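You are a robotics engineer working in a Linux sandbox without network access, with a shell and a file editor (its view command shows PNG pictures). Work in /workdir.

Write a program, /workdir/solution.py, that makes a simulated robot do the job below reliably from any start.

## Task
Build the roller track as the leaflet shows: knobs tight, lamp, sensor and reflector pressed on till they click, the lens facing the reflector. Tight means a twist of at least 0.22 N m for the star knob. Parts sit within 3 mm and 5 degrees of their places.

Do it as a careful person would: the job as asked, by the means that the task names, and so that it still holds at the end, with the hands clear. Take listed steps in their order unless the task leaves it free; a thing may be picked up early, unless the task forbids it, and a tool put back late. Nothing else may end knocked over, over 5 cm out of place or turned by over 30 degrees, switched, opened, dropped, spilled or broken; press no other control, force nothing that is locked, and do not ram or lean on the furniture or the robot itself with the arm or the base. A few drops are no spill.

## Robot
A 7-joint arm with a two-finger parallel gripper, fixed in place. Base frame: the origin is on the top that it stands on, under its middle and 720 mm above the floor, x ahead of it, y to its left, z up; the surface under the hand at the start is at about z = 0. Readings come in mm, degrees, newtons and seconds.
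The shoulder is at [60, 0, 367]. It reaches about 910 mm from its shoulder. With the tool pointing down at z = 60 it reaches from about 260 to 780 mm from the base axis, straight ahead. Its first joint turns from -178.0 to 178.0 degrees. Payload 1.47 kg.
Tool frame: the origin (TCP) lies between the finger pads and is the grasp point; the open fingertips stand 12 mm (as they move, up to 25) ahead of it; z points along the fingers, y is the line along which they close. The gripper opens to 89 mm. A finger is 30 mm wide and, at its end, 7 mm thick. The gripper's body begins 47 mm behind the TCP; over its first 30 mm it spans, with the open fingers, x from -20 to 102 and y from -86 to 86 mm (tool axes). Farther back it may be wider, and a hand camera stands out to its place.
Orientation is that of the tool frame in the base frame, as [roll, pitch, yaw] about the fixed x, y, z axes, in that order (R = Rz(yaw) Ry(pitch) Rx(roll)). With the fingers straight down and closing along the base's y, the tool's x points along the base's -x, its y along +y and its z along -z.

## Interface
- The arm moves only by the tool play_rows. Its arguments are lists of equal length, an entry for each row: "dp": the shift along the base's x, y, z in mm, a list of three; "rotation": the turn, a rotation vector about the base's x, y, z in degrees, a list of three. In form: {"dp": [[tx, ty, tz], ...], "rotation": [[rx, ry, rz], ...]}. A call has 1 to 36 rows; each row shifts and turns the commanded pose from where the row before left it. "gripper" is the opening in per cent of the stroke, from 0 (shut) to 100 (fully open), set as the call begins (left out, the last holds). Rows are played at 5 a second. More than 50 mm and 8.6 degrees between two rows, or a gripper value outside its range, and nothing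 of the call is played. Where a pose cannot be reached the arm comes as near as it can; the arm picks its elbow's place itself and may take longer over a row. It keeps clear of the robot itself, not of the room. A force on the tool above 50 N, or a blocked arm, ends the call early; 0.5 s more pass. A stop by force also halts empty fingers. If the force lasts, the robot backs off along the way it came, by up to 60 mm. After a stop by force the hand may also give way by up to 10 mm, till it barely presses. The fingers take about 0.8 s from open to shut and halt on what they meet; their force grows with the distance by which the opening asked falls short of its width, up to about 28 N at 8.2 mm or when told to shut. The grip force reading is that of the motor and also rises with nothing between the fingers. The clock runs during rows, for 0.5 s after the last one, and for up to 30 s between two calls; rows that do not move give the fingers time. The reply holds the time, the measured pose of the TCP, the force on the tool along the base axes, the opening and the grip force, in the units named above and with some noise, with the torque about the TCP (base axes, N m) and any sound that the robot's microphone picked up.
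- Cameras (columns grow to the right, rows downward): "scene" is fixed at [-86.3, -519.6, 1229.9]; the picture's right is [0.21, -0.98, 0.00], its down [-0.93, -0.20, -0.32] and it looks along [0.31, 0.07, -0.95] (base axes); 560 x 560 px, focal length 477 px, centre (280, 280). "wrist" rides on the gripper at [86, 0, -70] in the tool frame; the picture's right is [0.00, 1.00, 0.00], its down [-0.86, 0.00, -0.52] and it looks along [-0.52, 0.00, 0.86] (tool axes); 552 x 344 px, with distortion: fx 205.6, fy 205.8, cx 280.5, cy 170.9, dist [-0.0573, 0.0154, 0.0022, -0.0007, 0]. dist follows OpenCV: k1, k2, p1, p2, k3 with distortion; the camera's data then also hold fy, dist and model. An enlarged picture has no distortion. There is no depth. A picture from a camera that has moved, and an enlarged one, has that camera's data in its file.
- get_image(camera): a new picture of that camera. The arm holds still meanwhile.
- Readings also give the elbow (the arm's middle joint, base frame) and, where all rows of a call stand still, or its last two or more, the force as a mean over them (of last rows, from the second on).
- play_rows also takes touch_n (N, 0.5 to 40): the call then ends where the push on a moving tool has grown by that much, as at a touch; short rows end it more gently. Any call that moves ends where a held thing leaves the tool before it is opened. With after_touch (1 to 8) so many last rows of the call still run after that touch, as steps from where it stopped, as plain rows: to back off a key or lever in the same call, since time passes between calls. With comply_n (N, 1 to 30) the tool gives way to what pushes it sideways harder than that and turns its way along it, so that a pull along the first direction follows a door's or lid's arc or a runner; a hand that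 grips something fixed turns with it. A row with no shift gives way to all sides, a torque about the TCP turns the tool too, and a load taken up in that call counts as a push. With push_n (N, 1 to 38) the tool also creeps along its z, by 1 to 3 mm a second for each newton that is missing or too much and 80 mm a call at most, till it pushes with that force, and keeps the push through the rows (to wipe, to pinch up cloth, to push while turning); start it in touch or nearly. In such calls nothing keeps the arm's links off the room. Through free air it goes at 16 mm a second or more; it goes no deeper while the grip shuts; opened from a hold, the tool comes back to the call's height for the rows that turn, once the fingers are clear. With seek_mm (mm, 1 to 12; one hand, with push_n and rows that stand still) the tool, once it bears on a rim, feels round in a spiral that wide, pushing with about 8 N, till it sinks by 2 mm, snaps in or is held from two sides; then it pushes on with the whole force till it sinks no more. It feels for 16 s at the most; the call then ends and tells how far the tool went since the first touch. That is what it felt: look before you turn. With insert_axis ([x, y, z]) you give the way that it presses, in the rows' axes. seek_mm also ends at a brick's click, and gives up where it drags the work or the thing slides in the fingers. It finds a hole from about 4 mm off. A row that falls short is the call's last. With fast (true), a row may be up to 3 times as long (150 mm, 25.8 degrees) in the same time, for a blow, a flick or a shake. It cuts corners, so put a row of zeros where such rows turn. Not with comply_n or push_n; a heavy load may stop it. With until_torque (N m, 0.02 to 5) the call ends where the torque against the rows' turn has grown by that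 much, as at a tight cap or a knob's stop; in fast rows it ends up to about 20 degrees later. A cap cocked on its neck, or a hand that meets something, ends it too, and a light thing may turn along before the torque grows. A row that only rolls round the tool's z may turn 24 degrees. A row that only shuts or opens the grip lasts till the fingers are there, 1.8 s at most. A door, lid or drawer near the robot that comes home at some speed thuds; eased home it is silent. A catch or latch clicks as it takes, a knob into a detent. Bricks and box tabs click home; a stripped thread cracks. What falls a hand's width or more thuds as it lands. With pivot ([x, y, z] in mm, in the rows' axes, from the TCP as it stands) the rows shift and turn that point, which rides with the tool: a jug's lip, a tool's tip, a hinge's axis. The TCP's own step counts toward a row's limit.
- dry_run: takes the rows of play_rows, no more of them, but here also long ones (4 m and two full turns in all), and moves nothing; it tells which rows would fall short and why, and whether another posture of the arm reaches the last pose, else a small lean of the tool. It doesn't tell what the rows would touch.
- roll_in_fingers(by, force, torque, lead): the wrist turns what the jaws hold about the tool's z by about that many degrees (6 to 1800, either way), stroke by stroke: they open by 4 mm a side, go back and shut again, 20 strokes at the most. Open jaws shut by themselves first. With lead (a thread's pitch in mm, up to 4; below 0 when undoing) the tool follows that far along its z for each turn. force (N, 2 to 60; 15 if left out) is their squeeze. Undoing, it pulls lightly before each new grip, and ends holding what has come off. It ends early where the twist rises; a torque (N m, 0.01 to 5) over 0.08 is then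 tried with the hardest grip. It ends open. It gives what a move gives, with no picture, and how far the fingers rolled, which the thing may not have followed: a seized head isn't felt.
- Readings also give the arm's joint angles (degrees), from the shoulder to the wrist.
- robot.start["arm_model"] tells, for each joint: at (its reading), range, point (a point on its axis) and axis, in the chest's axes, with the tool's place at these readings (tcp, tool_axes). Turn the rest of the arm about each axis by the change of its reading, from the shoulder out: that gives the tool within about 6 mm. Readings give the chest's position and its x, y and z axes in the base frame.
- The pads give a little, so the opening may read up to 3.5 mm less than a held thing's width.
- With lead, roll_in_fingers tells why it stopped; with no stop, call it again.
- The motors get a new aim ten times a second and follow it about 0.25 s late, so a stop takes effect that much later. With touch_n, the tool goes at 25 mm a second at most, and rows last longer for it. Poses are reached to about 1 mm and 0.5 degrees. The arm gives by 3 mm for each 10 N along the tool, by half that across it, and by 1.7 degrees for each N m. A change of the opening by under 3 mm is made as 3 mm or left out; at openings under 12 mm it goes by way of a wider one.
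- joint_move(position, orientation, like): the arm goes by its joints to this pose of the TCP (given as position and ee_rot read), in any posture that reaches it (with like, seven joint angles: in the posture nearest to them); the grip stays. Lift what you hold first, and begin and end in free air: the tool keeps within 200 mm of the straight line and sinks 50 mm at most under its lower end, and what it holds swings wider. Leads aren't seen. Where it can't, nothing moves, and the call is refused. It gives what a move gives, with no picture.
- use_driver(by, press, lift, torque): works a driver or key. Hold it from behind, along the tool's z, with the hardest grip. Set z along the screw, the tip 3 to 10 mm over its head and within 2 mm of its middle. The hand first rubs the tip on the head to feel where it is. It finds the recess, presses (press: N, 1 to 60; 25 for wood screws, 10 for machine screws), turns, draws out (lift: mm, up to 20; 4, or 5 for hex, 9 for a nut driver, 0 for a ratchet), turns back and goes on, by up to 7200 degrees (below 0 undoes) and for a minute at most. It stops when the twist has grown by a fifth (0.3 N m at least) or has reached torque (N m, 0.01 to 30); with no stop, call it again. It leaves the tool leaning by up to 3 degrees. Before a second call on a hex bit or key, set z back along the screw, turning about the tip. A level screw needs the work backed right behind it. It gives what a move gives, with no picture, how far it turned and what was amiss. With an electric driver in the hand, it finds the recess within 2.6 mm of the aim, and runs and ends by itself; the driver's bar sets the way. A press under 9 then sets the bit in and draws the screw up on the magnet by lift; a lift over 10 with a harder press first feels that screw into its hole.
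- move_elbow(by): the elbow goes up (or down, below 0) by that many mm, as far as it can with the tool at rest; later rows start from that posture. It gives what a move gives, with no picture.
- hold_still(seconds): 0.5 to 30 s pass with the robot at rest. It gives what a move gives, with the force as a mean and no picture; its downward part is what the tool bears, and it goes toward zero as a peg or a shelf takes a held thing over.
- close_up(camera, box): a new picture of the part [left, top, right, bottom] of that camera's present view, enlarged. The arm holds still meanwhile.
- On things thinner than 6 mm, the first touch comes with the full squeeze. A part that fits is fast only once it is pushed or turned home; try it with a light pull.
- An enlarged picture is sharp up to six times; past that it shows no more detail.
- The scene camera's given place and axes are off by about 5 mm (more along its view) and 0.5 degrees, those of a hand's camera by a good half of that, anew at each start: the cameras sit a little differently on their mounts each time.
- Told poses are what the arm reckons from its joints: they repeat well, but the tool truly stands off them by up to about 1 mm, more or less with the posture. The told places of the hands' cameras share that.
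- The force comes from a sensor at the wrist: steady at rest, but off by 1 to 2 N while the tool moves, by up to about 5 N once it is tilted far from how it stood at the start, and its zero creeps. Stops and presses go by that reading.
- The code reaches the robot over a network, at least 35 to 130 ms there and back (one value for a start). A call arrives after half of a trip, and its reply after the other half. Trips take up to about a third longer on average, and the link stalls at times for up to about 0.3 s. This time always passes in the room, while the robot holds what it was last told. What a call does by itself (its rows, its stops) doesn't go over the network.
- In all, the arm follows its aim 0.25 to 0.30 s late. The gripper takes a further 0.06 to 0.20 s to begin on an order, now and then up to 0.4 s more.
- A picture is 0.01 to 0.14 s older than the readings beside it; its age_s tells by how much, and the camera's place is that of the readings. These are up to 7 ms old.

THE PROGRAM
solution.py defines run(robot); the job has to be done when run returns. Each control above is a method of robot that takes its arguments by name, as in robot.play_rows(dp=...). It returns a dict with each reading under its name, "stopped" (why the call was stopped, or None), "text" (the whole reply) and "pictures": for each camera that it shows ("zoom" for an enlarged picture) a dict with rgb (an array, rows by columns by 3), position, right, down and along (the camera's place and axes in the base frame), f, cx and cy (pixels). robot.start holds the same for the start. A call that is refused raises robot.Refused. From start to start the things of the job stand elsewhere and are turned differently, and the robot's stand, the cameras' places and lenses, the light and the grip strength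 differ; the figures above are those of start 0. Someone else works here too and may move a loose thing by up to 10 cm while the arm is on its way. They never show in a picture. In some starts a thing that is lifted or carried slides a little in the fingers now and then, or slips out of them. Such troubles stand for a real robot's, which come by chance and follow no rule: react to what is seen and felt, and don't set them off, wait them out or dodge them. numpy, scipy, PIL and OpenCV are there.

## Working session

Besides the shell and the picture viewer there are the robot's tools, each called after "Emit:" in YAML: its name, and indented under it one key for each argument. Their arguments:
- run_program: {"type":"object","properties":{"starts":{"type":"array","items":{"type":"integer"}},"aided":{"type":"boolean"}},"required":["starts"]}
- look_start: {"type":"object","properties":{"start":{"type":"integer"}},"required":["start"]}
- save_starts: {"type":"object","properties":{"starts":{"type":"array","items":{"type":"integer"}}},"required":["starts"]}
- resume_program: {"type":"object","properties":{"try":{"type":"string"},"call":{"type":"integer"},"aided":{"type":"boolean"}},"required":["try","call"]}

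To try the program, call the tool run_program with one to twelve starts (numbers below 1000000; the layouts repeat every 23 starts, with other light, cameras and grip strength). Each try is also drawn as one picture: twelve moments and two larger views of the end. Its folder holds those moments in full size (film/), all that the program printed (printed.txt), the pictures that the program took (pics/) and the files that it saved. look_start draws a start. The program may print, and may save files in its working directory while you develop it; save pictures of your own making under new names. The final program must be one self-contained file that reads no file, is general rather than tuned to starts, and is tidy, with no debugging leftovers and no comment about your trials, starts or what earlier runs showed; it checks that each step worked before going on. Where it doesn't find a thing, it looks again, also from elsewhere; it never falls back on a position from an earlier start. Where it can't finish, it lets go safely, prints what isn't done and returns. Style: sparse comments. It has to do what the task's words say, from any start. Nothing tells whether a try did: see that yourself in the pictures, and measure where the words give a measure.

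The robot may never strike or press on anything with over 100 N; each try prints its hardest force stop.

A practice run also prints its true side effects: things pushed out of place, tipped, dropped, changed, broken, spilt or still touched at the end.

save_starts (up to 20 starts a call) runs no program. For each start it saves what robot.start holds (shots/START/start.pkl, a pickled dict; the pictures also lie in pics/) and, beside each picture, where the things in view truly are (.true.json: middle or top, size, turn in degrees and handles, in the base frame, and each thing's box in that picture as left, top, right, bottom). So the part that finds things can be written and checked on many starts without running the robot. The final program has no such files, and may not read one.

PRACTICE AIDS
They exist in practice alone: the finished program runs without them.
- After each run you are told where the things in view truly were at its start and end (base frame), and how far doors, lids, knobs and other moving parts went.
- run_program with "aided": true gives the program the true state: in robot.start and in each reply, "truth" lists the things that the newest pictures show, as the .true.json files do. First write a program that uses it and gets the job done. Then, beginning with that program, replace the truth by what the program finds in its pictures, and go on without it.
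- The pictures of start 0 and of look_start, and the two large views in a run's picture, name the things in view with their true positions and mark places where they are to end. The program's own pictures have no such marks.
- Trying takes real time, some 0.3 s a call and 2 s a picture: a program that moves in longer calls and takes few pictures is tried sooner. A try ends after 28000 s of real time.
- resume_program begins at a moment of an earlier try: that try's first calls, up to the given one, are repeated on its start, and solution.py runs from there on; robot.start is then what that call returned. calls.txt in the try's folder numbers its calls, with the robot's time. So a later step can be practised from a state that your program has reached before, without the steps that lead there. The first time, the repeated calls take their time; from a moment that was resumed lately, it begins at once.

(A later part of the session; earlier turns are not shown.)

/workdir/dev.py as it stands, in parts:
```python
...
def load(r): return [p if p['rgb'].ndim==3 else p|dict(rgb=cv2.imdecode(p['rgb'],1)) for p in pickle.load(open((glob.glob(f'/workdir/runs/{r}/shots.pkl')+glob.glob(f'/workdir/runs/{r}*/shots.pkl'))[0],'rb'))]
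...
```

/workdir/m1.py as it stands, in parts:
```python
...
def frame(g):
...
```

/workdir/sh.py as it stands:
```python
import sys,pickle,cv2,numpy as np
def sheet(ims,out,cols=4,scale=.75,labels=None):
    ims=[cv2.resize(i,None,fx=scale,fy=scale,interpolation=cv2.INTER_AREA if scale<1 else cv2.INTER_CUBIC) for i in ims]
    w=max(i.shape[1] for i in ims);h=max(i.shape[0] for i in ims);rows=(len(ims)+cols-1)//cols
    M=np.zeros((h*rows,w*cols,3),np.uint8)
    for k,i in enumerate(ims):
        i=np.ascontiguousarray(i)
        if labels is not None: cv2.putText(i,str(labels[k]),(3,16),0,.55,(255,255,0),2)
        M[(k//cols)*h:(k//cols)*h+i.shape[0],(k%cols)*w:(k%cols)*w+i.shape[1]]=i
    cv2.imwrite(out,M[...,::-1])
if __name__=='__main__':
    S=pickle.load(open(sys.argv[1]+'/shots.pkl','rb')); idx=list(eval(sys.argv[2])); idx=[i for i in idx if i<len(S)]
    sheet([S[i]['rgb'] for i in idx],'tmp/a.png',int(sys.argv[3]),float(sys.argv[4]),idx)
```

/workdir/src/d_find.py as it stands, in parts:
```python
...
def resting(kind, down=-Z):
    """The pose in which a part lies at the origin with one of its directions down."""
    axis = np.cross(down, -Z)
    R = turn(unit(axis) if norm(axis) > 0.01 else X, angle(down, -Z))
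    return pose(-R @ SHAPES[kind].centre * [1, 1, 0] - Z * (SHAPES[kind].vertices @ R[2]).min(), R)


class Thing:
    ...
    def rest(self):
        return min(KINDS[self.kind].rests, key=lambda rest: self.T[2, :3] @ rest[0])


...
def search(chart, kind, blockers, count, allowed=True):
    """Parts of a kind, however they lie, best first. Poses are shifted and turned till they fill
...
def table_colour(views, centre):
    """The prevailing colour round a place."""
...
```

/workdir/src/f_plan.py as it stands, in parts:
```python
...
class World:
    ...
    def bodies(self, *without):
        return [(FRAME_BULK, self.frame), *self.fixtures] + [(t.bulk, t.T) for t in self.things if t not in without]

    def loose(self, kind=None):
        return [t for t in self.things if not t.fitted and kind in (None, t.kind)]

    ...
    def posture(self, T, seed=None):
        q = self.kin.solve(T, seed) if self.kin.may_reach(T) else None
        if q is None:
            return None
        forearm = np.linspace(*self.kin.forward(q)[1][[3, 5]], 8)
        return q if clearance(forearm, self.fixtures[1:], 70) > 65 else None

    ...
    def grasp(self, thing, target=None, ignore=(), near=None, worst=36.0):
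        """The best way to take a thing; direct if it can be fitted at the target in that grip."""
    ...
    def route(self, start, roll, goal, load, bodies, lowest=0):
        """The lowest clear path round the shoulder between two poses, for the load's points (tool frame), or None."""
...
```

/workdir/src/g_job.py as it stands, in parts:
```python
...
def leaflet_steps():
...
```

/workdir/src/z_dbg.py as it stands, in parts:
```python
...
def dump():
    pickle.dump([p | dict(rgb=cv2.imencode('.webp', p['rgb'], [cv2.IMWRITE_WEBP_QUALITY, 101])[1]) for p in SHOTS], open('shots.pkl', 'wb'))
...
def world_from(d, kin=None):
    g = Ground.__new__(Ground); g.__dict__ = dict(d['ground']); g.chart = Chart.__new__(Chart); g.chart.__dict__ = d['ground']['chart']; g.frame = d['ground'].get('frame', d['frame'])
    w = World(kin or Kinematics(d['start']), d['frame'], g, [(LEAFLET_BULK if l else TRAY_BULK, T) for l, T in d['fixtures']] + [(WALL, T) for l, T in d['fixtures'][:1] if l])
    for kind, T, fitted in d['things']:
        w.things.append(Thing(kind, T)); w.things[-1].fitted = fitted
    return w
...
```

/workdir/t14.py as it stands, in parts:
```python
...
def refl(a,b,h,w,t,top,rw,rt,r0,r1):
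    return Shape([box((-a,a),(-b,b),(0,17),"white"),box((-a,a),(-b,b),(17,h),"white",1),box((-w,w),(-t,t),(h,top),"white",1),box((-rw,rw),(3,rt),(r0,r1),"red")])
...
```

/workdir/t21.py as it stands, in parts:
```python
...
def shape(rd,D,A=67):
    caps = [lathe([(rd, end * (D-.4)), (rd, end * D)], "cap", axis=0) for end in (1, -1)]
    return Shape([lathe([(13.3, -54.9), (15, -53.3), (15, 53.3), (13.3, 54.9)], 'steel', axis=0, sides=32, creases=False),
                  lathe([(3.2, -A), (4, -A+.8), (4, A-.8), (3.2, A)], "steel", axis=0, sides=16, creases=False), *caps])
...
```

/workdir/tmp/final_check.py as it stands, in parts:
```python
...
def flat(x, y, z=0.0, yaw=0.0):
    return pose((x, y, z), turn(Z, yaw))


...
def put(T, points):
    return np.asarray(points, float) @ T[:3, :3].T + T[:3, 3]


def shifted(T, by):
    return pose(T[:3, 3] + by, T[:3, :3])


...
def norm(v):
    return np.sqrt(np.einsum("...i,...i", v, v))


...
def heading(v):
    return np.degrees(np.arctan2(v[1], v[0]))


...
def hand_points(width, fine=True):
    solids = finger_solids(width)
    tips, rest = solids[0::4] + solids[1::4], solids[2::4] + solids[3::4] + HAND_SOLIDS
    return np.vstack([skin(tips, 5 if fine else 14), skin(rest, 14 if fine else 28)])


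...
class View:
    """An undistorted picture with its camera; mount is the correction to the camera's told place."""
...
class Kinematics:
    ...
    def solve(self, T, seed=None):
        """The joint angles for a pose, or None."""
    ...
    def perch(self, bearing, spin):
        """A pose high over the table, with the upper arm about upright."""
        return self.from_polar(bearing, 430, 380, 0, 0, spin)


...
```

Emit:
run_program:
  starts: [97,98,99,100,101,102,104,118]

```text
start 97: the program ran to its end; ended at 1284 s after 693 calls; force stops 0; side effects: none; picture: runs/043_start97/film.png
truly, at the start (base frame, mm): steel roller middle [245.0, 95.0, 21.0], turned -90.0 degrees; steel roller middle [245.0, 33.0, 21.0], turned -90.0 degrees; steel roller middle [89.0, -263.0, 15.0], turned 131.0 degrees; steel roller middle [401.0, 95.0, 21.0], turned -90.0 degrees; steel roller middle [401.0, 33.0, 21.0], turned -90.0 degrees; brake roller middle [401.0, -29.0, 21.0], turned -90.0 degrees; guide rail middle [420.0, -223.0, 11.0], turned -84.0 degrees; guide rail middle [500.0, -607.0, 11.0], turned -97.0 degrees; end stop middle [68.0, -621.0, 23.0], turned -170.0 degrees; star knob middle [424.0, -479.0, 18.0], turned -6.0 degrees; star knob middle [240.0, -549.0, 18.0], turned -53.0 degrees; star knob middle [134.0, -541.0, 18.0], turned 170.0 degrees; star knob middle [355.0, -726.0, 18.0], turned 155.0 degrees; light sensor middle [63.0, -358.0, 25.0], turned 84.0 degrees; reflector middle [127.0, -597.0, 27.0], turned -47.0 degrees; signal lamp middle [152.0, -482.0, 26.0], turned -64.0 degrees
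truly, at the end (base frame, mm): steel roller middle [283.0, -369.0, 44.0], turned -90.0 degrees; steel roller middle [284.0, -264.0, 44.0], turned -90.0 degrees; steel roller middle [283.0, -160.0, 44.0], turned 90.0 degrees; steel roller middle [283.0, -213.0, 44.0], turned -90.0 degrees; steel roller middle [283.0, -317.0, 44.0], turned -90.0 degrees; brake roller middle [283.0, -420.0, 44.0], turned -90.0 degrees; guide rail middle [203.0, -291.0, 63.0], turned 90.0 degrees; guide rail middle [363.0, -291.0, 63.0], turned -90.0 degrees; end stop middle [283.0, -490.0, 75.0], turned -90.0 degrees; star knob middle [369.0, -380.0, 73.0], turned 45.0 degrees; star knob middle [369.0, -200.0, 73.0], turned 120.0 degrees; star knob middle [197.0, -200.0, 73.0], turned 162.0 degrees; star knob middle [197.0, -380.0, 73.0], turned -88.0 degrees; light sensor middle [198.0, -458.0, 77.0], turned -90.0 degrees; reflector middle [369.0, -458.0, 79.0], turned -90.0 degrees; signal lamp middle [369.0, -120.0, 78.0], turned -14.0 degrees

start 98: the program ran to its end; ended at 1245 s after 621 calls; force stops 0; side effects: none; picture: runs/043_start98/film.png
truly, at the start (base frame, mm): steel roller middle [177.0, 170.0, 21.0], turned -45.0 degrees; steel roller middle [221.0, 126.0, 21.0], turned -45.0 degrees; steel roller middle [414.0, -28.0, 15.0], turned 10.0 degrees; steel roller middle [365.0, 412.0, 15.0], turned -79.0 degrees; steel roller middle [331.0, 236.0, 21.0], turned -45.0 degrees; brake roller middle [375.0, 192.0, 21.0], turned -45.0 degrees; guide rail middle [550.0, 75.0, 11.0], turned -42.0 degrees; guide rail middle [863.0, -80.0, 11.0], turned 116.0 degrees; end stop middle [381.0, -305.0, 23.0], turned 92.0 degrees; star knob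 middle [358.0, -172.0, 18.0], turned -160.0 degrees; star knob middle [514.0, -387.0, 18.0], turned 129.0 degrees; star knob middle [623.0, -448.0, 18.0], turned -120.0 degrees; star knob middle [658.0, -340.0, 18.0], turned -38.0 degrees; light sensor middle [734.0, -149.0, 25.0], turned -149.0 degrees; reflector middle [567.0, -158.0, 27.0], turned 53.0 degrees; signal lamp middle [736.0, -384.0, 26.0], turned -143.0 degrees
truly, at the end (base frame, mm): steel roller middle [532.0, -129.0, 44.0], turned -45.0 degrees; steel roller middle [494.0, -93.0, 44.0], turned -45.0 degrees; steel roller middle [385.0, 16.0, 44.0], turned 135.0 degrees; steel roller middle [458.0, -57.0, 44.0], turned -45.0 degrees; steel roller middle [421.0, -19.0, 44.0], turned -45.0 degrees; brake roller middle [568.0, -166.0, 44.0], turned -45.0 degrees; guide rail middle [534.0, -19.0, 63.0], turned -45.0 degrees; guide rail middle [420.0, -131.0, 63.0], turned 135.0 degrees; end stop middle [618.0, -217.0, 75.0], turned 135.0 degrees; star knob middle [473.0, 49.0, 73.0], turned -21.0 degrees; star knob middle [351.0, -73.0, 73.0], turned 131.0 degrees; star knob middle [479.0, -200.0, 73.0], turned -108.0 degrees; star knob middle [600.0, -78.0, 73.0], turned -34.0 degrees; light sensor middle [535.0, -254.0, 77.0], turned -45.0 degrees; reflector middle [656.0, -133.0, 79.0], turned -45.0 degrees; signal lamp middle [416.0, 106.0, 78.0], turned -98.0 degrees

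start 99: the program ran to its end; ended at 1275 s after 649 calls; force stops 0; side effects: none; picture: runs/043_start99/film.png
truly, at the start (base frame, mm): steel roller middle [245.0, 95.0, 21.0], turned -90.0 degrees; steel roller middle [245.0, 33.0, 21.0], turned -90.0 degrees; steel roller middle [245.0, -29.0, 21.0], turned -90.0 degrees; steel roller middle [401.0, 95.0, 21.0], turned -90.0 degrees; steel roller middle [401.0, 33.0, 21.0], turned -90.0 degrees; brake roller middle [401.0, -29.0, 21.0], turned -90.0 degrees; guide rail middle [440.0, -229.0, 11.0], turned -84.0 degrees; guide rail middle [449.0, -622.0, 11.0], turned -88.0 degrees; end stop middle [283.0, -388.0, 23.0], turned 52.0 degrees; star knob middle [90.0, -289.0, 18.0], turned 6.0 degrees; star knob middle [139.0, -720.0, 18.0], turned 147.0 degrees; star knob middle [215.0, -607.0, 18.0], turned 34.0 degrees; star knob middle [129.0, -445.0, 18.0], turned 37.0 degrees; light sensor middle [121.0, -774.0, 25.0], turned 66.0 degrees; reflector middle [134.0, -579.0, 27.0], turned -62.0 degrees; signal lamp middle [594.0, -513.0, 26.0], turned 135.0 degrees
truly, at the end (base frame, mm): steel roller middle [284.0, -367.0, 44.0], turned -90.0 degrees; steel roller middle [284.0, -265.0, 44.0], turned 90.0 degrees; steel roller middle [284.0, -211.0, 44.0], turned -90.0 degrees; steel roller middle [283.0, -161.0, 44.0], turned -90.0 degrees; steel roller middle [283.0, -316.0, 44.0], turned -90.0 degrees; brake roller middle [284.0, -421.0, 44.0], turned -90.0 degrees; guide rail middle [363.0, -291.0, 63.0], turned -90.0 degrees; guide rail middle [204.0, -291.0, 63.0], turned 90.0 degrees; end stop middle [283.0, -490.0, 75.0], turned 90.0 degrees; star knob middle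 [369.0, -200.0, 73.0], turned 179.0 degrees; star knob middle [197.0, -380.0, 73.0], turned 149.0 degrees; star knob middle [197.0, -200.0, 73.0], turned 45.0 degrees; star knob middle [369.0, -380.0, 73.0], turned 38.0 degrees; light sensor middle [198.0, -458.0, 77.0], turned -90.0 degrees; reflector middle [369.0, -458.0, 79.0], turned -90.0 degrees; signal lamp middle [369.0, -120.0, 78.0], turned 150.0 degrees
Looking again, because the steel roller slipped out.

start 100: the program ran to its end; ended at 1949 s after 1046 calls; force stops 0; side effects: none; picture: runs/043_start100/film.png
truly, at the start (base frame, mm): steel roller middle [245.0, 95.0, 21.0], turned -90.0 degrees; steel roller middle [570.0, 133.0, 15.0], turned -42.0 degrees; steel roller middle [245.0, -29.0, 21.0], turned -90.0 degrees; steel roller middle [401.0, 95.0, 21.0], turned -90.0 degrees; steel roller middle [401.0, 33.0, 21.0], turned -90.0 degrees; brake roller middle [401.0, -29.0, 21.0], turned -90.0 degrees; guide rail middle [439.0, -311.0, 11.0], turned 86.0 degrees; guide rail middle [507.0, -633.0, 11.0], turned -114.0 degrees; end stop middle [283.0, -637.0, 23.0], turned 29.0 degrees; star knob middle [190.0, -773.0, 18.0], turned 175.0 degrees; star knob middle [116.0, -472.0, 18.0], turned -134.0 degrees; star knob middle [109.0, -573.0, 18.0], turned 106.0 degrees; star knob middle [265.0, -356.0, 18.0], turned -5.0 degrees; light sensor middle [196.0, -603.0, 25.0], turned 168.0 degrees; reflector middle [324.0, -421.0, 27.0], turned -7.0 degrees; signal lamp middle [356.0, -562.0, 26.0], turned 12.0 degrees
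truly, at the end (base frame, mm): steel roller middle [283.0, -369.0, 44.0], turned -90.0 degrees; steel roller middle [283.0, -213.0, 44.0], turned -90.0 degrees; steel roller middle [283.0, -265.0, 44.0], turned -90.0 degrees; steel roller middle [284.0, -161.0, 44.0], turned -90.0 degrees; steel roller middle [283.0, -317.0, 44.0], turned -90.0 degrees; brake roller middle [284.0, -421.0, 44.0], turned -90.0 degrees; guide rail middle [364.0, -291.0, 63.0], turned -90.0 degrees; guide rail middle [204.0, -291.0, 63.0], turned 90.0 degrees; end stop middle [284.0, -491.0, 75.0], turned 90.0 degrees; star knob middle [197.0, -380.0, 73.0], turned -90.0 degrees; star knob middle [369.0, -200.0, 73.0], turned -1.0 degrees; star knob middle [369.0, -380.0, 73.0], turned 100.0 degrees; star knob middle [197.0, -200.0, 73.0], turned 43.0 degrees; light sensor middle [198.0, -458.0, 77.0], turned -90.0 degrees; reflector middle [369.0, -458.0, 79.0], turned -90.0 degrees; signal lamp middle [369.0, -120.0, 78.0], turned 42.0 degrees
Looking again, because the steel roller slipped out.
Looking again, because the reflector slipped out.
Looking again, because the arm finds no way.
Looking again, because the arm finds no way.
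Looking again, because the arm finds no way.
Looking again, because a part is caught.
Looking again, because a part is caught.
Looking again, because a part is caught.

start 101: the program ran to its end; ended at 1376 s after 755 calls; force stops 0; side effects: none; picture: runs/043_start101/film.png
truly, at the start (base frame, mm): steel roller middle [133.0, -216.0, 15.0], turned 20.0 degrees; steel roller middle [230.0, -63.0, 21.0], turned -50.0 degrees; steel roller middle [431.0, 171.0, 15.0], turned 72.0 degrees; steel roller middle [401.0, 33.0, 21.0], turned -90.0 degrees; brake roller middle [418.0, -76.0, 15.0], turned -90.0 degrees; guide rail middle [447.0, -271.0, 11.0], turned -94.0 degrees; guide rail middle [534.0, -645.0, 11.0], turned 139.0 degrees; end stop middle [271.0, -656.0, 23.0], turned -155.0 degrees; star knob middle [294.0, -760.0, 18.0], turned 113.0 degrees; star knob middle [105.0, -452.0, 18.0], turned 145.0 degrees; star knob middle [274.0, -414.0, 18.0], turned -31.0 degrees; star knob middle [63.0, -697.0, 18.0], turned 129.0 degrees; light sensor middle [177.0, -610.0, 25.0], turned -29.0 degrees; reflector middle [164.0, -559.0, 27.0], turned 173.0 degrees; signal lamp middle [359.0, -749.0, 26.0], turned 132.0 degrees; leaflet middle [600.0, -195.0, 133.0], turned -91.0 degrees
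truly, at the end (base frame, mm): steel roller middle [283.0, -316.0, 44.0], turned -90.0 degrees; steel roller middle [283.0, -212.0, 44.0], turned 90.0 degrees; steel roller middle [283.0, -369.0, 44.0], turned -90.0 degrees; steel roller middle [283.0, -160.0, 44.0], turned 90.0 degrees; steel roller middle [284.0, -265.0, 44.0], turned -90.0 degrees; brake roller middle [284.0, -421.0, 44.0], turned -90.0 degrees; guide rail middle [362.0, -291.0, 63.0], turned -90.0 degrees; guide rail middle [203.0, -291.0, 63.0], turned 90.0 degrees; end stop middle [283.0, -491.0, 75.0], turned -90.0 degrees; star knob middle [197.0, -380.0, 73.0], turned -150.0 degrees; star knob middle [369.0, -200.0, 73.0], turned -63.0 degrees; star knob middle [369.0, -380.0, 73.0], turned 101.0 degrees; star knob middle [197.0, -200.0, 73.0], turned 161.0 degrees; light sensor middle [198.0, -458.0, 77.0], turned -90.0 degrees; reflector middle [369.0, -458.0, 79.0], turned -90.0 degrees; signal lamp middle [369.0, -120.0, 78.0], turned 162.0 degrees

start 102: the program ran to its end; ended at 1308 s after 656 calls; force stops 0; side effects: none; picture: runs/043_start102/film.png
truly, at the start (base frame, mm): steel roller middle [216.0, -188.0, 15.0], turned -147.0 degrees; steel roller middle [185.0, 91.0, 21.0], turned -45.0 degrees; steel roller middle [229.0, 47.0, 21.0], turned -45.0 degrees; steel roller middle [305.0, 358.0, 15.0], turned 72.0 degrees; steel roller middle [295.0, 201.0, 21.0], turned -45.0 degrees; brake roller middle [339.0, 157.0, 21.0], turned -45.0 degrees; guide rail middle [487.0, 49.0, 11.0], turned -51.0 degrees; guide rail middle [797.0, -197.0, 11.0], turned -40.0 degrees; end stop middle [552.0, -565.0, 23.0], turned 92.0 degrees; star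 knob middle [587.0, -489.0, 18.0], turned 146.0 degrees; star knob middle [336.0, -224.0, 18.0], turned -98.0 degrees; star knob middle [704.0, -497.0, 18.0], turned -113.0 degrees; star knob middle [707.0, -254.0, 18.0], turned 160.0 degrees; light sensor middle [707.0, -355.0, 25.0], turned 173.0 degrees; reflector middle [486.0, -356.0, 27.0], turned 178.0 degrees; signal lamp middle [449.0, -126.0, 26.0], turned 0.0 degrees
truly, at the end (base frame, mm): steel roller middle [349.0, -18.0, 44.0], turned -45.0 degrees; steel roller middle [496.0, -165.0, 44.0], turned -45.0 degrees; steel roller middle [459.0, -128.0, 44.0], turned -45.0 degrees; steel roller middle [422.0, -92.0, 44.0], turned -45.0 degrees; steel roller middle [386.0, -55.0, 44.0], turned -45.0 degrees; brake roller middle [532.0, -202.0, 44.0], turned -45.0 degrees; guide rail middle [385.0, -168.0, 63.0], turned 135.0 degrees; guide rail middle [498.0, -55.0, 63.0], turned -45.0 degrees; end stop middle [583.0, -252.0, 75.0], turned 135.0 degrees; star knob middle [316.0, -108.0, 73.0], turned 130.0 degrees; star knob middle [438.0, 14.0, 73.0], turned 48.0 degrees; star knob middle [443.0, -235.0, 73.0], turned -4.0 degrees; star knob middle [565.0, -114.0, 73.0], turned 150.0 degrees; light sensor middle [500.0, -290.0, 77.0], turned -44.0 degrees; reflector middle [620.0, -169.0, 79.0], turned -45.0 degrees; signal lamp middle [381.0, 70.0, 78.0], turned 135.0 degrees

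start 104: the program ran to its end; ended at 1422 s after 747 calls; force stops 0; side effects: none; picture: runs/043_start104/film.png
truly, at the start (base frame, mm): steel roller middle [245.0, 395.0, 21.0], turned -90.0 degrees; steel roller middle [245.0, 333.0, 21.0], turned -90.0 degrees; steel roller middle [245.0, 271.0, 21.0], turned -90.0 degrees; steel roller middle [401.0, 395.0, 21.0], turned -90.0 degrees; steel roller middle [401.0, 333.0, 21.0], turned -90.0 degrees; brake roller middle [425.0, 483.0, 15.0], turned 85.0 degrees; guide rail middle [424.0, 42.0, 11.0], turned -96.0 degrees; guide rail middle [527.0, -271.0, 11.0], turned -75.0 degrees; end stop middle [-16.0, -320.0, 23.0], turned 39.0 degrees; star knob middle [287.0, -363.0, 18.0], turned 4.0 degrees; star knob middle [103.0, -155.0, 18.0], turned 61.0 degrees; star knob middle [190.0, -343.0, 18.0], turned -137.0 degrees; light sensor middle [320.0, -245.0, 25.0], turned -171.0 degrees; reflector middle [231.0, -236.0, 27.0], turned -31.0 degrees; signal lamp middle [371.0, -324.0, 26.0], turned -91.0 degrees; leaflet middle [599.0, 109.0, 133.0], turned -91.0 degrees
truly, at the end (base frame, mm): steel roller middle [284.0, -17.0, 44.0], turned -90.0 degrees; steel roller middle [284.0, 139.0, 44.0], turned -90.0 degrees; steel roller middle [285.0, 87.0, 44.0], turned -90.0 degrees; steel roller middle [284.0, -68.0, 44.0], turned -90.0 degrees; steel roller middle [284.0, 35.0, 44.0], turned -90.0 degrees; brake roller middle [284.0, -121.0, 44.0], turned 90.0 degrees; guide rail middle [203.0, 9.0, 63.0], turned 90.0 degrees; guide rail middle [363.0, 9.0, 63.0], turned -90.0 degrees; end stop middle [283.0, -190.0, 75.0], turned 90.0 degrees; star knob middle [369.0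, 100.0, 73.0], turned 117.0 degrees; star knob middle [369.0, -80.0, 73.0], turned 11.0 degrees; star knob middle [197.0, 100.0, 73.0], turned -114.0 degrees; star knob middle [197.0, -80.0, 73.0], turned -178.0 degrees; light sensor middle [198.0, -158.0, 77.0], turned -90.0 degrees; reflector middle [369.0, -158.0, 79.0], turned -90.0 degrees; signal lamp middle [369.0, 180.0, 78.0], turned -16.0 degrees
Looking again, because the fingers met something.

start 118: the program ran to its end; ended at 1448 s after 781 calls; force stops 0; side effects: none; picture: runs/043_start118/film.png
truly, at the start (base frame, mm): steel roller middle [245.0, 195.0, 21.0], turned -90.0 degrees; steel roller middle [245.0, 133.0, 21.0], turned -90.0 degrees; steel roller middle [245.0, 71.0, 21.0], turned -90.0 degrees; steel roller middle [562.0, 176.0, 15.0], turned 97.0 degrees; steel roller middle [401.0, 133.0, 21.0], turned -90.0 degrees; brake roller middle [401.0, 71.0, 21.0], turned -90.0 degrees; guide rail middle [434.0, -146.0, 11.0], turned 86.0 degrees; guide rail middle [452.0, -465.0, 11.0], turned -90.0 degrees; end stop middle [364.0, -418.0, 23.0], turned -91.0 degrees; star knob middle [360.0, -535.0, 18.0], turned 27.0 degrees; star knob middle [306.0, -330.0, 18.0], turned 165.0 degrees; star knob middle [98.0, -275.0, 18.0], turned -34.0 degrees; star knob middle [130.0, -444.0, 18.0], turned -159.0 degrees; light sensor middle [227.0, -522.0, 25.0], turned 68.0 degrees; reflector middle [134.0, -675.0, 27.0], turned -22.0 degrees; signal lamp middle [550.0, -613.0, 26.0], turned -151.0 degrees
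truly, at the end (base frame, mm): steel roller middle [283.0, -269.0, 44.0], turned -90.0 degrees; steel roller middle [283.0, -164.0, 44.0], turned 90.0 degrees; steel roller middle [283.0, -113.0, 44.0], turned -90.0 degrees; steel roller middle [284.0, -61.0, 44.0], turned 90.0 degrees; steel roller middle [284.0, -216.0, 44.0], turned -90.0 degrees; brake roller middle [283.0, -320.0, 44.0], turned -90.0 degrees; guide rail middle [202.0, -190.0, 63.0], turned 90.0 degrees; guide rail middle [362.0, -190.0, 63.0], turned -90.0 degrees; end stop middle [283.0, -390.0, 75.0], turned -90.0 degrees; star knob middle [197.0, -100.0, 73.0], turned -7.0 degrees; star knob middle [197.0, -280.0, 73.0], turned -34.0 degrees; star knob middle [369.0, -100.0, 73.0], turned 133.0 degrees; star knob middle [369.0, -280.0, 73.0], turned -125.0 degrees; light sensor middle [198.0, -358.0, 77.0], turned -90.0 degrees; reflector middle [369.0, -358.0, 79.0], turned -90.0 degrees; signal lamp middle [369.0, -20.0, 78.0], turned -91.0 degrees
Looking again, because the steel roller slipped out.
Looking again, because the star knob slipped out.
```

View /workdir/runs/043_start100/film.png

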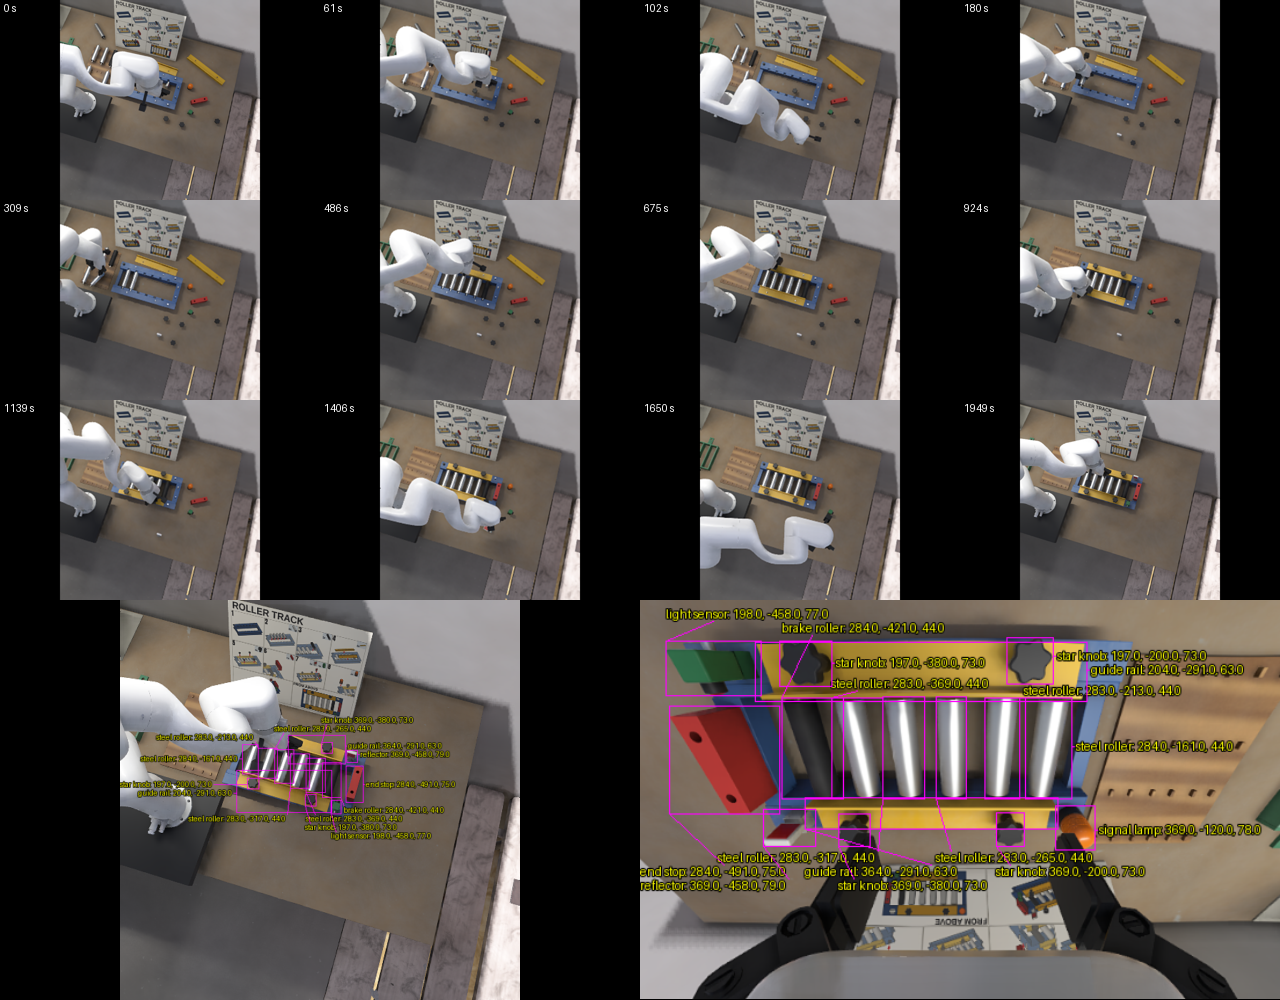

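```bash
cd /workdir; cat pm.py; ls runs/043_start100/pics | wc -l; ls runs/043_start100/pics | tail -5; awk '{print $1,$2,$4}' runs/043_start100/calls.txt | sed -n 690,1046p | awk '{printf "%s:%s ", $1, substr($3,1,2)} END{print ""}' | fold -w 220
```

```text
import glob,json,os,sys
from PIL import Image, ImageDraw
run,a,b=sys.argv[1],int(sys.argv[2]),int(sys.argv[3]); cols=int(sys.argv[4]) if len(sys.argv)>4 else 6
step=int(sys.argv[5]) if len(sys.argv)>5 else 1
fs=sorted(glob.glob(f'runs/{run}/pics/*_zoom.png'),key=lambda f:int(os.path.basename(f).split('_')[0]))
num=lambda f:int(os.path.basename(f).split('_')[0])
sel=[f for f in fs if a<=num(f)<=b][::step]
W=1680//cols;H=int(W*0.63)
im=Image.new('RGB',(W*cols,H*((len(sel)+cols-1)//cols)))
for i,f in enumerate(sel):
    p=Image.open(f).convert('RGB').resize((W,H)); j=json.load(open(f[:-4]+'.json'))
    ImageDraw.Draw(p).text((3,3),f"{num(f)} {[round(x) for x in j['position']]}",fill=(0,255,0))
    im.paste(p,((i%cols)*W,(i//cols)*H))
im.save('tmp/a.png'); print(len(sel),im.size,len(fs),num(fs[-1]))
354
987_zoom.png
991_zoom.json
991_zoom.png
994_zoom.json
994_zoom.png
690:ho 691:cl 692:pl 693:mo 694:ho 695:cl 696:pl 697:pl 698:pl 699:pl 700:pl 701:ho 702:cl 703:pl 704:pl 705:ho 706:cl 707:cl 708:pl 709:ho 710:cl 711:cl 712:pl 713:mo 714:ho 715:cl 716:pl 717:ho 718:cl 719:pl 720:ho 721
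:cl 722:pl 723:ho 724:cl 725:pl 726:pl 727:pl 728:pl 729:pl 730:ho 731:cl 732:pl 733:ho 734:cl 735:pl 736:pl 737:pl 738:pl 739:pl 740:mo 741:ho 742:cl 743:pl 744:ho 745:cl 746:pl 747:ho 748:cl 749:pl 750:jo 751:pl 752:ho
 753:cl 754:cl 755:pl 756:ho 757:cl 758:cl 759:pl 760:jo 761:pl 762:ho 763:cl 764:cl 765:pl 766:ho 767:cl 768:cl 769:pl 770:jo 771:pl 772:ho 773:cl 774:cl 775:pl 776:ho 777:cl 778:cl 779:pl 780:ho 781:cl 782:pl 783:pl 78
4:pl 785:pl 786:pl 787:ho 788:cl 789:pl 790:ho 791:cl 792:pl 793:pl 794:pl 795:pl 796:pl 797:mo 798:ho 799:cl 800:pl 801:ho 802:cl 803:pl 804:ho 805:cl 806:pl 807:ho 808:cl 809:pl 810:pl 811:pl 812:pl 813:pl 814:ho 815:c
l 816:pl 817:ho 818:cl 819:pl 820:pl 821:pl 822:pl 823:pl 824:mo 825:ho 826:cl 827:pl 828:ho 829:cl 830:pl 831:mo 832:ho 833:cl 834:pl 835:ho 836:cl 837:pl 838:pl 839:pl 840:pl 841:pl 842:pl 843:pl 844:pl 845:pl 846:pl 8
47:pl 848:jo 849:pl 850:ho 851:cl 852:cl 853:pl 854:ho 855:cl 856:cl 857:pl 858:ho 859:cl 860:pl 861:ho 862:cl 863:pl 864:ho 865:cl 866:pl 867:ho 868:cl 869:pl 870:pl 871:pl 872:pl 873:pl 874:pl 875:pl 876:pl 877:pl 878:
pl 879:pl 880:jo 881:pl 882:ho 883:cl 884:cl 885:pl 886:ho 887:cl 888:cl 889:pl 890:ho 891:cl 892:pl 893:ho 894:cl 895:pl 896:ho 897:cl 898:pl 899:ho 900:cl 901:pl 902:pl 903:pl 904:pl 905:pl 906:pl 907:pl 908:pl 909:pl 
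910:pl 911:pl 912:jo 913:pl 914:ho 915:cl 916:cl 917:pl 918:ho 919:cl 920:cl 921:pl 922:ho 923:cl 924:pl 925:ho 926:cl 927:pl 928:ho 929:cl 930:pl 931:ho 932:cl 933:pl 934:pl 935:pl 936:pl 937:pl 938:ho 939:cl 940:pl 941
:ho 942:cl 943:pl 944:pl 945:pl 946:pl 947:pl 948:mo 949:ho 950:cl 951:pl 952:ho 953:cl 954:pl 955:mo 956:ho 957:cl 958:pl 959:ho 960:cl 961:pl 962:pl 963:pl 964:pl 965:pl 966:ho 967:cl 968:pl 969:ho 970:cl 971:pl 972:pl
 973:pl 974:pl 975:pl 976:mo 977:ho 978:cl 979:pl 980:pl 981:pl 982:pl 983:pl 984:ho 985:cl 986:pl 987:ho 988:cl 989:pl 990:pl 991:pl 992:pl 993:pl 994:pl 995:pl 996:pl 997:ho 998:cl 999:pl 1000:pl 1001:pl 1002:pl 1003:p
l 1004:ho 1005:cl 1006:pl 1007:ho 1008:cl 1009:pl 1010:pl 1011:pl 1012:pl 1013:pl 1014:pl 1015:pl 1016:ho 1017:cl 1018:pl 1019:pl 1020:pl 1021:pl 1022:pl 1023:ho 1024:cl 1025:pl 1026:mo 1027:ho 1028:cl 1029:pl 1030:pl 10
31:pl 1032:pl 1033:pl 1034:pl 1035:ho 1036:cl 1037:pl 1038:ho 1039:cl 1040:pl 1041:ho 1042:cl 1043:pl 1044:ho 1045:cl 1046:pl 
```

```bash
cd /workdir && python3 pm.py 043_start100 688 945 8
```

```text
55 (1680, 924) 175 1109
```

View /workdir/tmp/a.png

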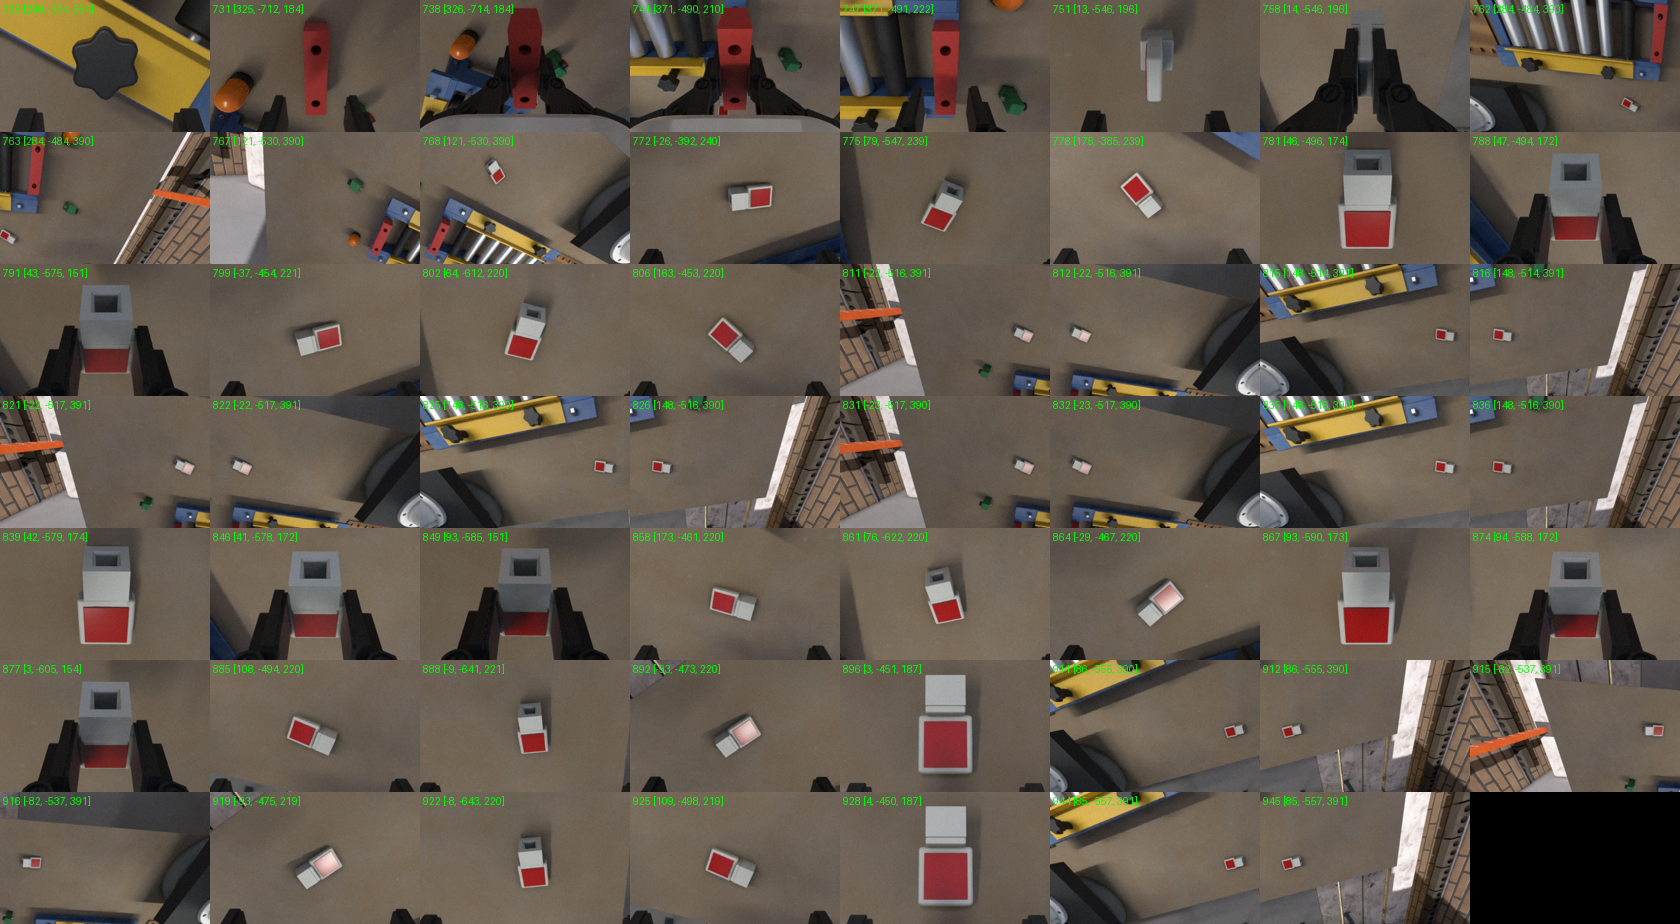

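```bash
cd /workdir && cat > t_tq.py <<'E'
import re,glob,numpy as np
from scipy.spatial.transform import Rotation as R
for f in sorted(glob.glob('runs/0[23]*/log.txt')):
    if int(f[5:8])<25: continue
    rows=[]
    for line in open(f):
        if ' hold_ ' in line and (m:=re.search(r' r\[([^\]]*)\] F\[([^\]]*)\] T\[([^\]]*)\] w([\d.]+)/([\d.]+)',line)):
            r,F,T=[np.array(m[k].split(),float) for k in (1,2,3)]
            if float(m[5])<3: rows.append((np.degrees(np.arccos(-R.from_euler('xyz',r,degrees=True).as_matrix()[2,2])),np.linalg.norm(F),np.linalg.norm(T)))
    if rows:
        a=np.array(rows); k=a[:,2].argmax()
        if a[k,2]>0.3: print(f[5:16],'tilt %.0f F %.1f T %.2f'%tuple(a[k]),'max tilt %.0f'%a[:,0].max(), 'first T %.2f'%a[0,2])
E
python3 t_tq.py; cat runs/043_start100/pics/799_zoom.json | head -c 600; python3 pm.py 043_start100 940 1060 8
```

```text
025_start15 tilt 18 F 2.0 T 0.31 max tilt 18 first T 0.02
029_start55 tilt 24 F 2.0 T 0.34 max tilt 24 first T 0.02
030_start53 tilt 34 F 16.3 T 0.38 max tilt 34 first T 0.03
032_start78 tilt 24 F 2.8 T 0.41 max tilt 24 first T 0.08
{"position": [-37.2, -454.4, 220.6], "right": [0.4165, 0.9091, 0.0009], "down": [0.7784, -0.3571, 0.5163], "along": [0.4697, -0.2144, -0.8564], "f": 519.7, "cx": 288.7, "cy": 231.8, "age_s": 0.031}27 (1680, 528) 175 1109/workdir/t_tq.py:9: RuntimeWarning: invalid value encountered in arccos
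  if float(m[5])<3: rows.append((np.degrees(np.arccos(-R.from_euler('xyz',r,degrees=True).as_matrix()[2,2])),np.linalg.norm(F),np.linalg.norm(T)))
```

View /workdir/tmp/a.png

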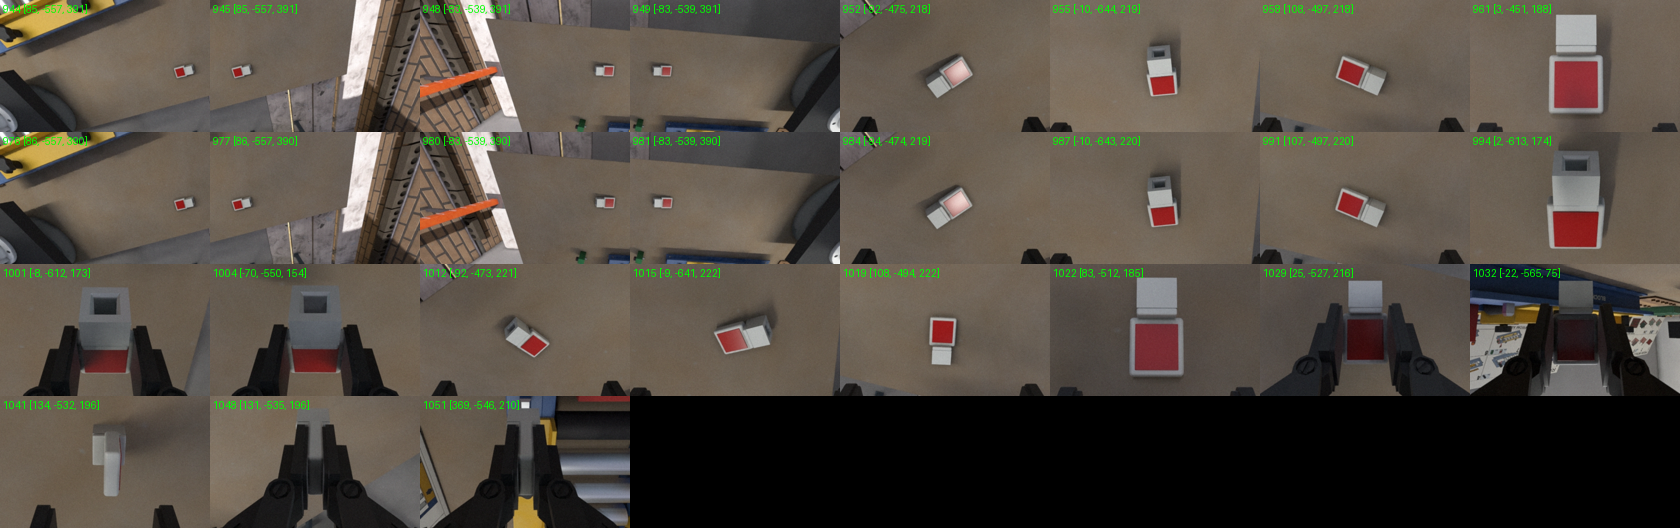

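```bash
cd /workdir && cat > t_rt.py <<'E'
from dev import *
import json,time
from PIL import Image
def V(n):
    j=json.load(open(f'runs/043_start100/pics/{n}_zoom.json')); v=View(j|dict(rgb=np.array(Image.open(f'runs/043_start100/pics/{n}_zoom.png').convert('RGB')))); return v
d=pickle.load(open('runs/029_start54/state13.pkl','rb')); w=world_from(d)
d['start']=d['start']
th=w.loose('reflector')[0]
tab=table_colour([V(n) for n in (811,812,815,816)],np.array([100,-500,0]))
out={}
for ns,c in (((772,775,778),(60,-470,0)),((799,802,806),(60,-520,0)),((858,861,864),(70,-530,0)),((885,888,892),(0,-550,0))):
    vs=[V(n) for n in ns]
    for v in vs: v.table=tab
    f=w.search(vs,'reflector',np.array(c,float),110,2,th)[0]
    th.T=f.T; out[ns[0]]=f.T
    target=w.frame@leaflet_steps()[13].place
    print(ns,th.centre,'top dir',th.T[:3,2],round(f.score,2))
    th.failed=[]
    for k in range(3):
        g=w.grasp(th,target)
        q=w.posture(g.above)
        res=[]
        for spin in (-80,80,0):
            S=w.kin.perch(-90,spin); qs=w.kin.solve(S)
            res.append(w.route(S,qs[6],g.above,hand_points(89,False),w.bodies()) is not None)
        print('   cost',round(g.cost,1),'rest',g.rest[1],'z',g.T[:3,2],'q',q.round(),'route',res)
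        th.failed.append(g.T)
pickle.dump(out,open('tmp/refl.pkl','wb'))
E
python3 t_rt.py
```

```text
(772, 775, 778) [  76.53 -421.3     5.74] top dir [ 0.38  0.91 -0.2 ] 0.46
   cost 45.1 rest 1.01 z [ 0.  0. -1.] q [-88.  17.  -0. 139.  -0.  24.  17.] route [True, True, True]
   cost 45.1 rest 1.01 z [ 0.  0. -1.] q [-88.  17.  -0. 139.  -0.  24.  32.] route [True, True, True]
   cost 45.2 rest 1.01 z [ 0.  0. -1.] q [-88.  17.  -0. 139.  -0.  24.   2.] route [True, True, True]
(799, 802, 806) [  62.39 -501.29    5.76] top dir [ 0.26  0.94 -0.2 ] 0.47
   cost 44.5 rest 1.01 z [ 0.  0. -1.] q [-90.  28.  -0. 121.  -0.  31. -90.] route [True, True, True]
   cost 44.5 rest 1.01 z [ 0.  0. -1.] q [-90.  28.  -0. 121.  -0.  31.  90.] route [True, True, True]
   cost 44.6 rest 1.01 z [ 0.  0. -1.] q [ -90.   28.   -0.  122.   -0.   31. -120.] route [True, True, True]
(858, 861, 864) [  73.22 -511.41    5.35] top dir [-0.25  0.95 -0.2 ] 0.4
   cost 44.5 rest 1.01 z [ 0.  0. -1.] q [ -89.   29.   -0.  119.   -0.   32. -104.] route [True, True, True]
   cost 44.5 rest 1.01 z [ 0.  0. -1.] q [-89.  29.  -0. 119.  -0.  32.  76.] route [True, True, True]
   cost 44.6 rest 1.01 z [ 0.  0. -1.] q [-89.  29.  -0. 119.  -0.  32. -89.] route [True, True, True]
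(885, 888, 892) [   2.56 -531.92    7.01] top dir [ 0.01  0.96 -0.28] 0.43
   cost 44.5 rest 1.01 z [ 0.  0. -1.] q [-96.  33.  -0. 111.  -0.  36.   9.] route [True, True, True]
   cost 44.5 rest 1.01 z [ 0.  0. -1.] q [-96.  33.  -0. 111.  -0.  36. -21.] route [True, True, True]
   cost 44.5 rest 1.01 z [ 0.  0. -1.] q [-96.  33.  -0. 111.  -0.  36.  -6.] route [True, True, True]
```

```bash
cd /workdir && grep -n "reflector" src/b_shapes.py src/d_find.py | cut -c1-220; grep -n "^def resting" -A10 src/*.py | cut -c1-170; cat > t_rt2.py <<'E'
from dev import *
d=pickle.load(open('runs/029_start54/state13.pkl','rb')); w=world_from(d)
th=w.loose('reflector')[0]; P=pickle.load(open('tmp/refl.pkl','rb'))
target=w.frame@leaflet_steps()[13].place
for n,T in P.items():
    th.T=T; print(n,'lowest',put(T,th.shape.vertices)[:,2].min().round(1),th.rest)
    T0=resting('reflector',th.rest[0]); c=th.centre
    th.T=flat(0,0,0,heading(T[:3,2])-heading(T0[:3,2]))@T0; th.T=shifted(th.T,(c-th.centre)*[1,1,0])
    th.failed=[]
    for k in range(3):
        g=w.grasp(th,target)
        q=w.posture(g.above)
        res=[]
        for spin in (-80,80,0):
            S=w.kin.perch(-90,spin); qs=w.kin.solve(S)
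            res.append(w.route(S,qs[6],g.above,hand_points(89,False),w.bodies()) is not None)
        print('   ',th.centre,'cost',round(g.cost,1),g.hold.style,'rest',g.rest[1],'z',g.T[:3,2],'q',q.round(),'route',res)
        th.failed.append(g.T)
E
python3 t_rt2.py
```

```text
src/b_shapes.py:68:    "reflector": Shape([box((-11, 11), (-12.5, 12.5), (0, 17), "white"), box((-11, 11), (-12.5, 12.5), (17, 21.5), "white", 1),
src/b_shapes.py:81:    "reflector": Shape([box((-11, 11), (-12.5, 12.5), (0, 21.5)), box((-15, 15), (-4.5, 5.3), (21.5, 54))]),
src/d_find.py:99:    "reflector": Kind(1, "white red", 22, (20, 20), range(0, 360, 45), 0.5,
src/d_find.py:105:def resting(kind, down=-Z):
src/d_find.py-106-    """The pose in which a part lies at the origin with one of its directions down."""
src/d_find.py-107-    axis = np.cross(down, -Z)
src/d_find.py-108-    R = turn(unit(axis) if norm(axis) > 0.01 else X, angle(down, -Z))
src/d_find.py-109-    return pose(-R @ SHAPES[kind].centre * [1, 1, 0] - Z * (SHAPES[kind].vertices @ R[2]).min(), R)
src/d_find.py-110-
src/d_find.py-111-
src/d_find.py-112-class Thing:
src/d_find.py-113-    def __init__(self, kind, T, score=1.0):
src/d_find.py-114-        self.kind, self.T, self.score = kind, T, score
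src/d_find.py-115-        self.shape, self.bulk = SHAPES[kind], BULKS[kind]
772 lowest -5.4 (array([ 0.  , -0.97,  0.24]), 1)
    [  76.53 -421.3    10.67] cost 34.8 flat rest 1 z [ 0.03  0.06 -1.  ] q [-88.  18.   0. 136.   3.  30.  22.] route [True, True, True]
    [  76.53 -421.3    10.67] cost 35.8 flat rest 1 z [ 0.03  0.06 -1.  ] q [ -88.   18.    0.  136.    3.   30. -158.] route [True, True, True]
    [  76.53 -421.3    10.67] cost 36.8 flat rest 1 z [ 0.11  0.25 -0.96] q [-91.  26.   0. 122.   8.  47.  16.] route [True, True, True]
799 lowest -5.3 (array([ 0.  , -0.97,  0.24]), 1)
    [  62.39 -501.29   10.67] cost 34.6 flat rest 1 z [ 0.02  0.07 -1.  ] q [-90.  29.   0. 118.   2.  37.  14.] route [True, True, True]
    [  62.39 -501.29   10.67] cost 35.7 flat rest 1 z [-0.01 -0.03 -1.  ] q [ -89.   25.   -0.  126.   -1.   27. -163.] route [True, True, True]
    [  62.39 -501.29   10.67] cost 36.8 flat rest 1 z [ 0.07  0.27 -0.96] q [-92.  38.   0. 100.   4.  57.  11.] route [True, True, True]
858 lowest -5.6 (array([ 0.  , -0.97,  0.24]), 1)Traceback (most recent call last):
  File "/workdir/t_rt2.py", line 17, in <module>
    print('   ',th.centre,'cost',round(g.cost,1),g.hold.style,'rest',g.rest[1],'z',g.T[:3,2],'q',q.round(),'route',res)
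                                                                                                 ^^^^^^^
AttributeError: 'NoneType' object has no attribute 'round'
```

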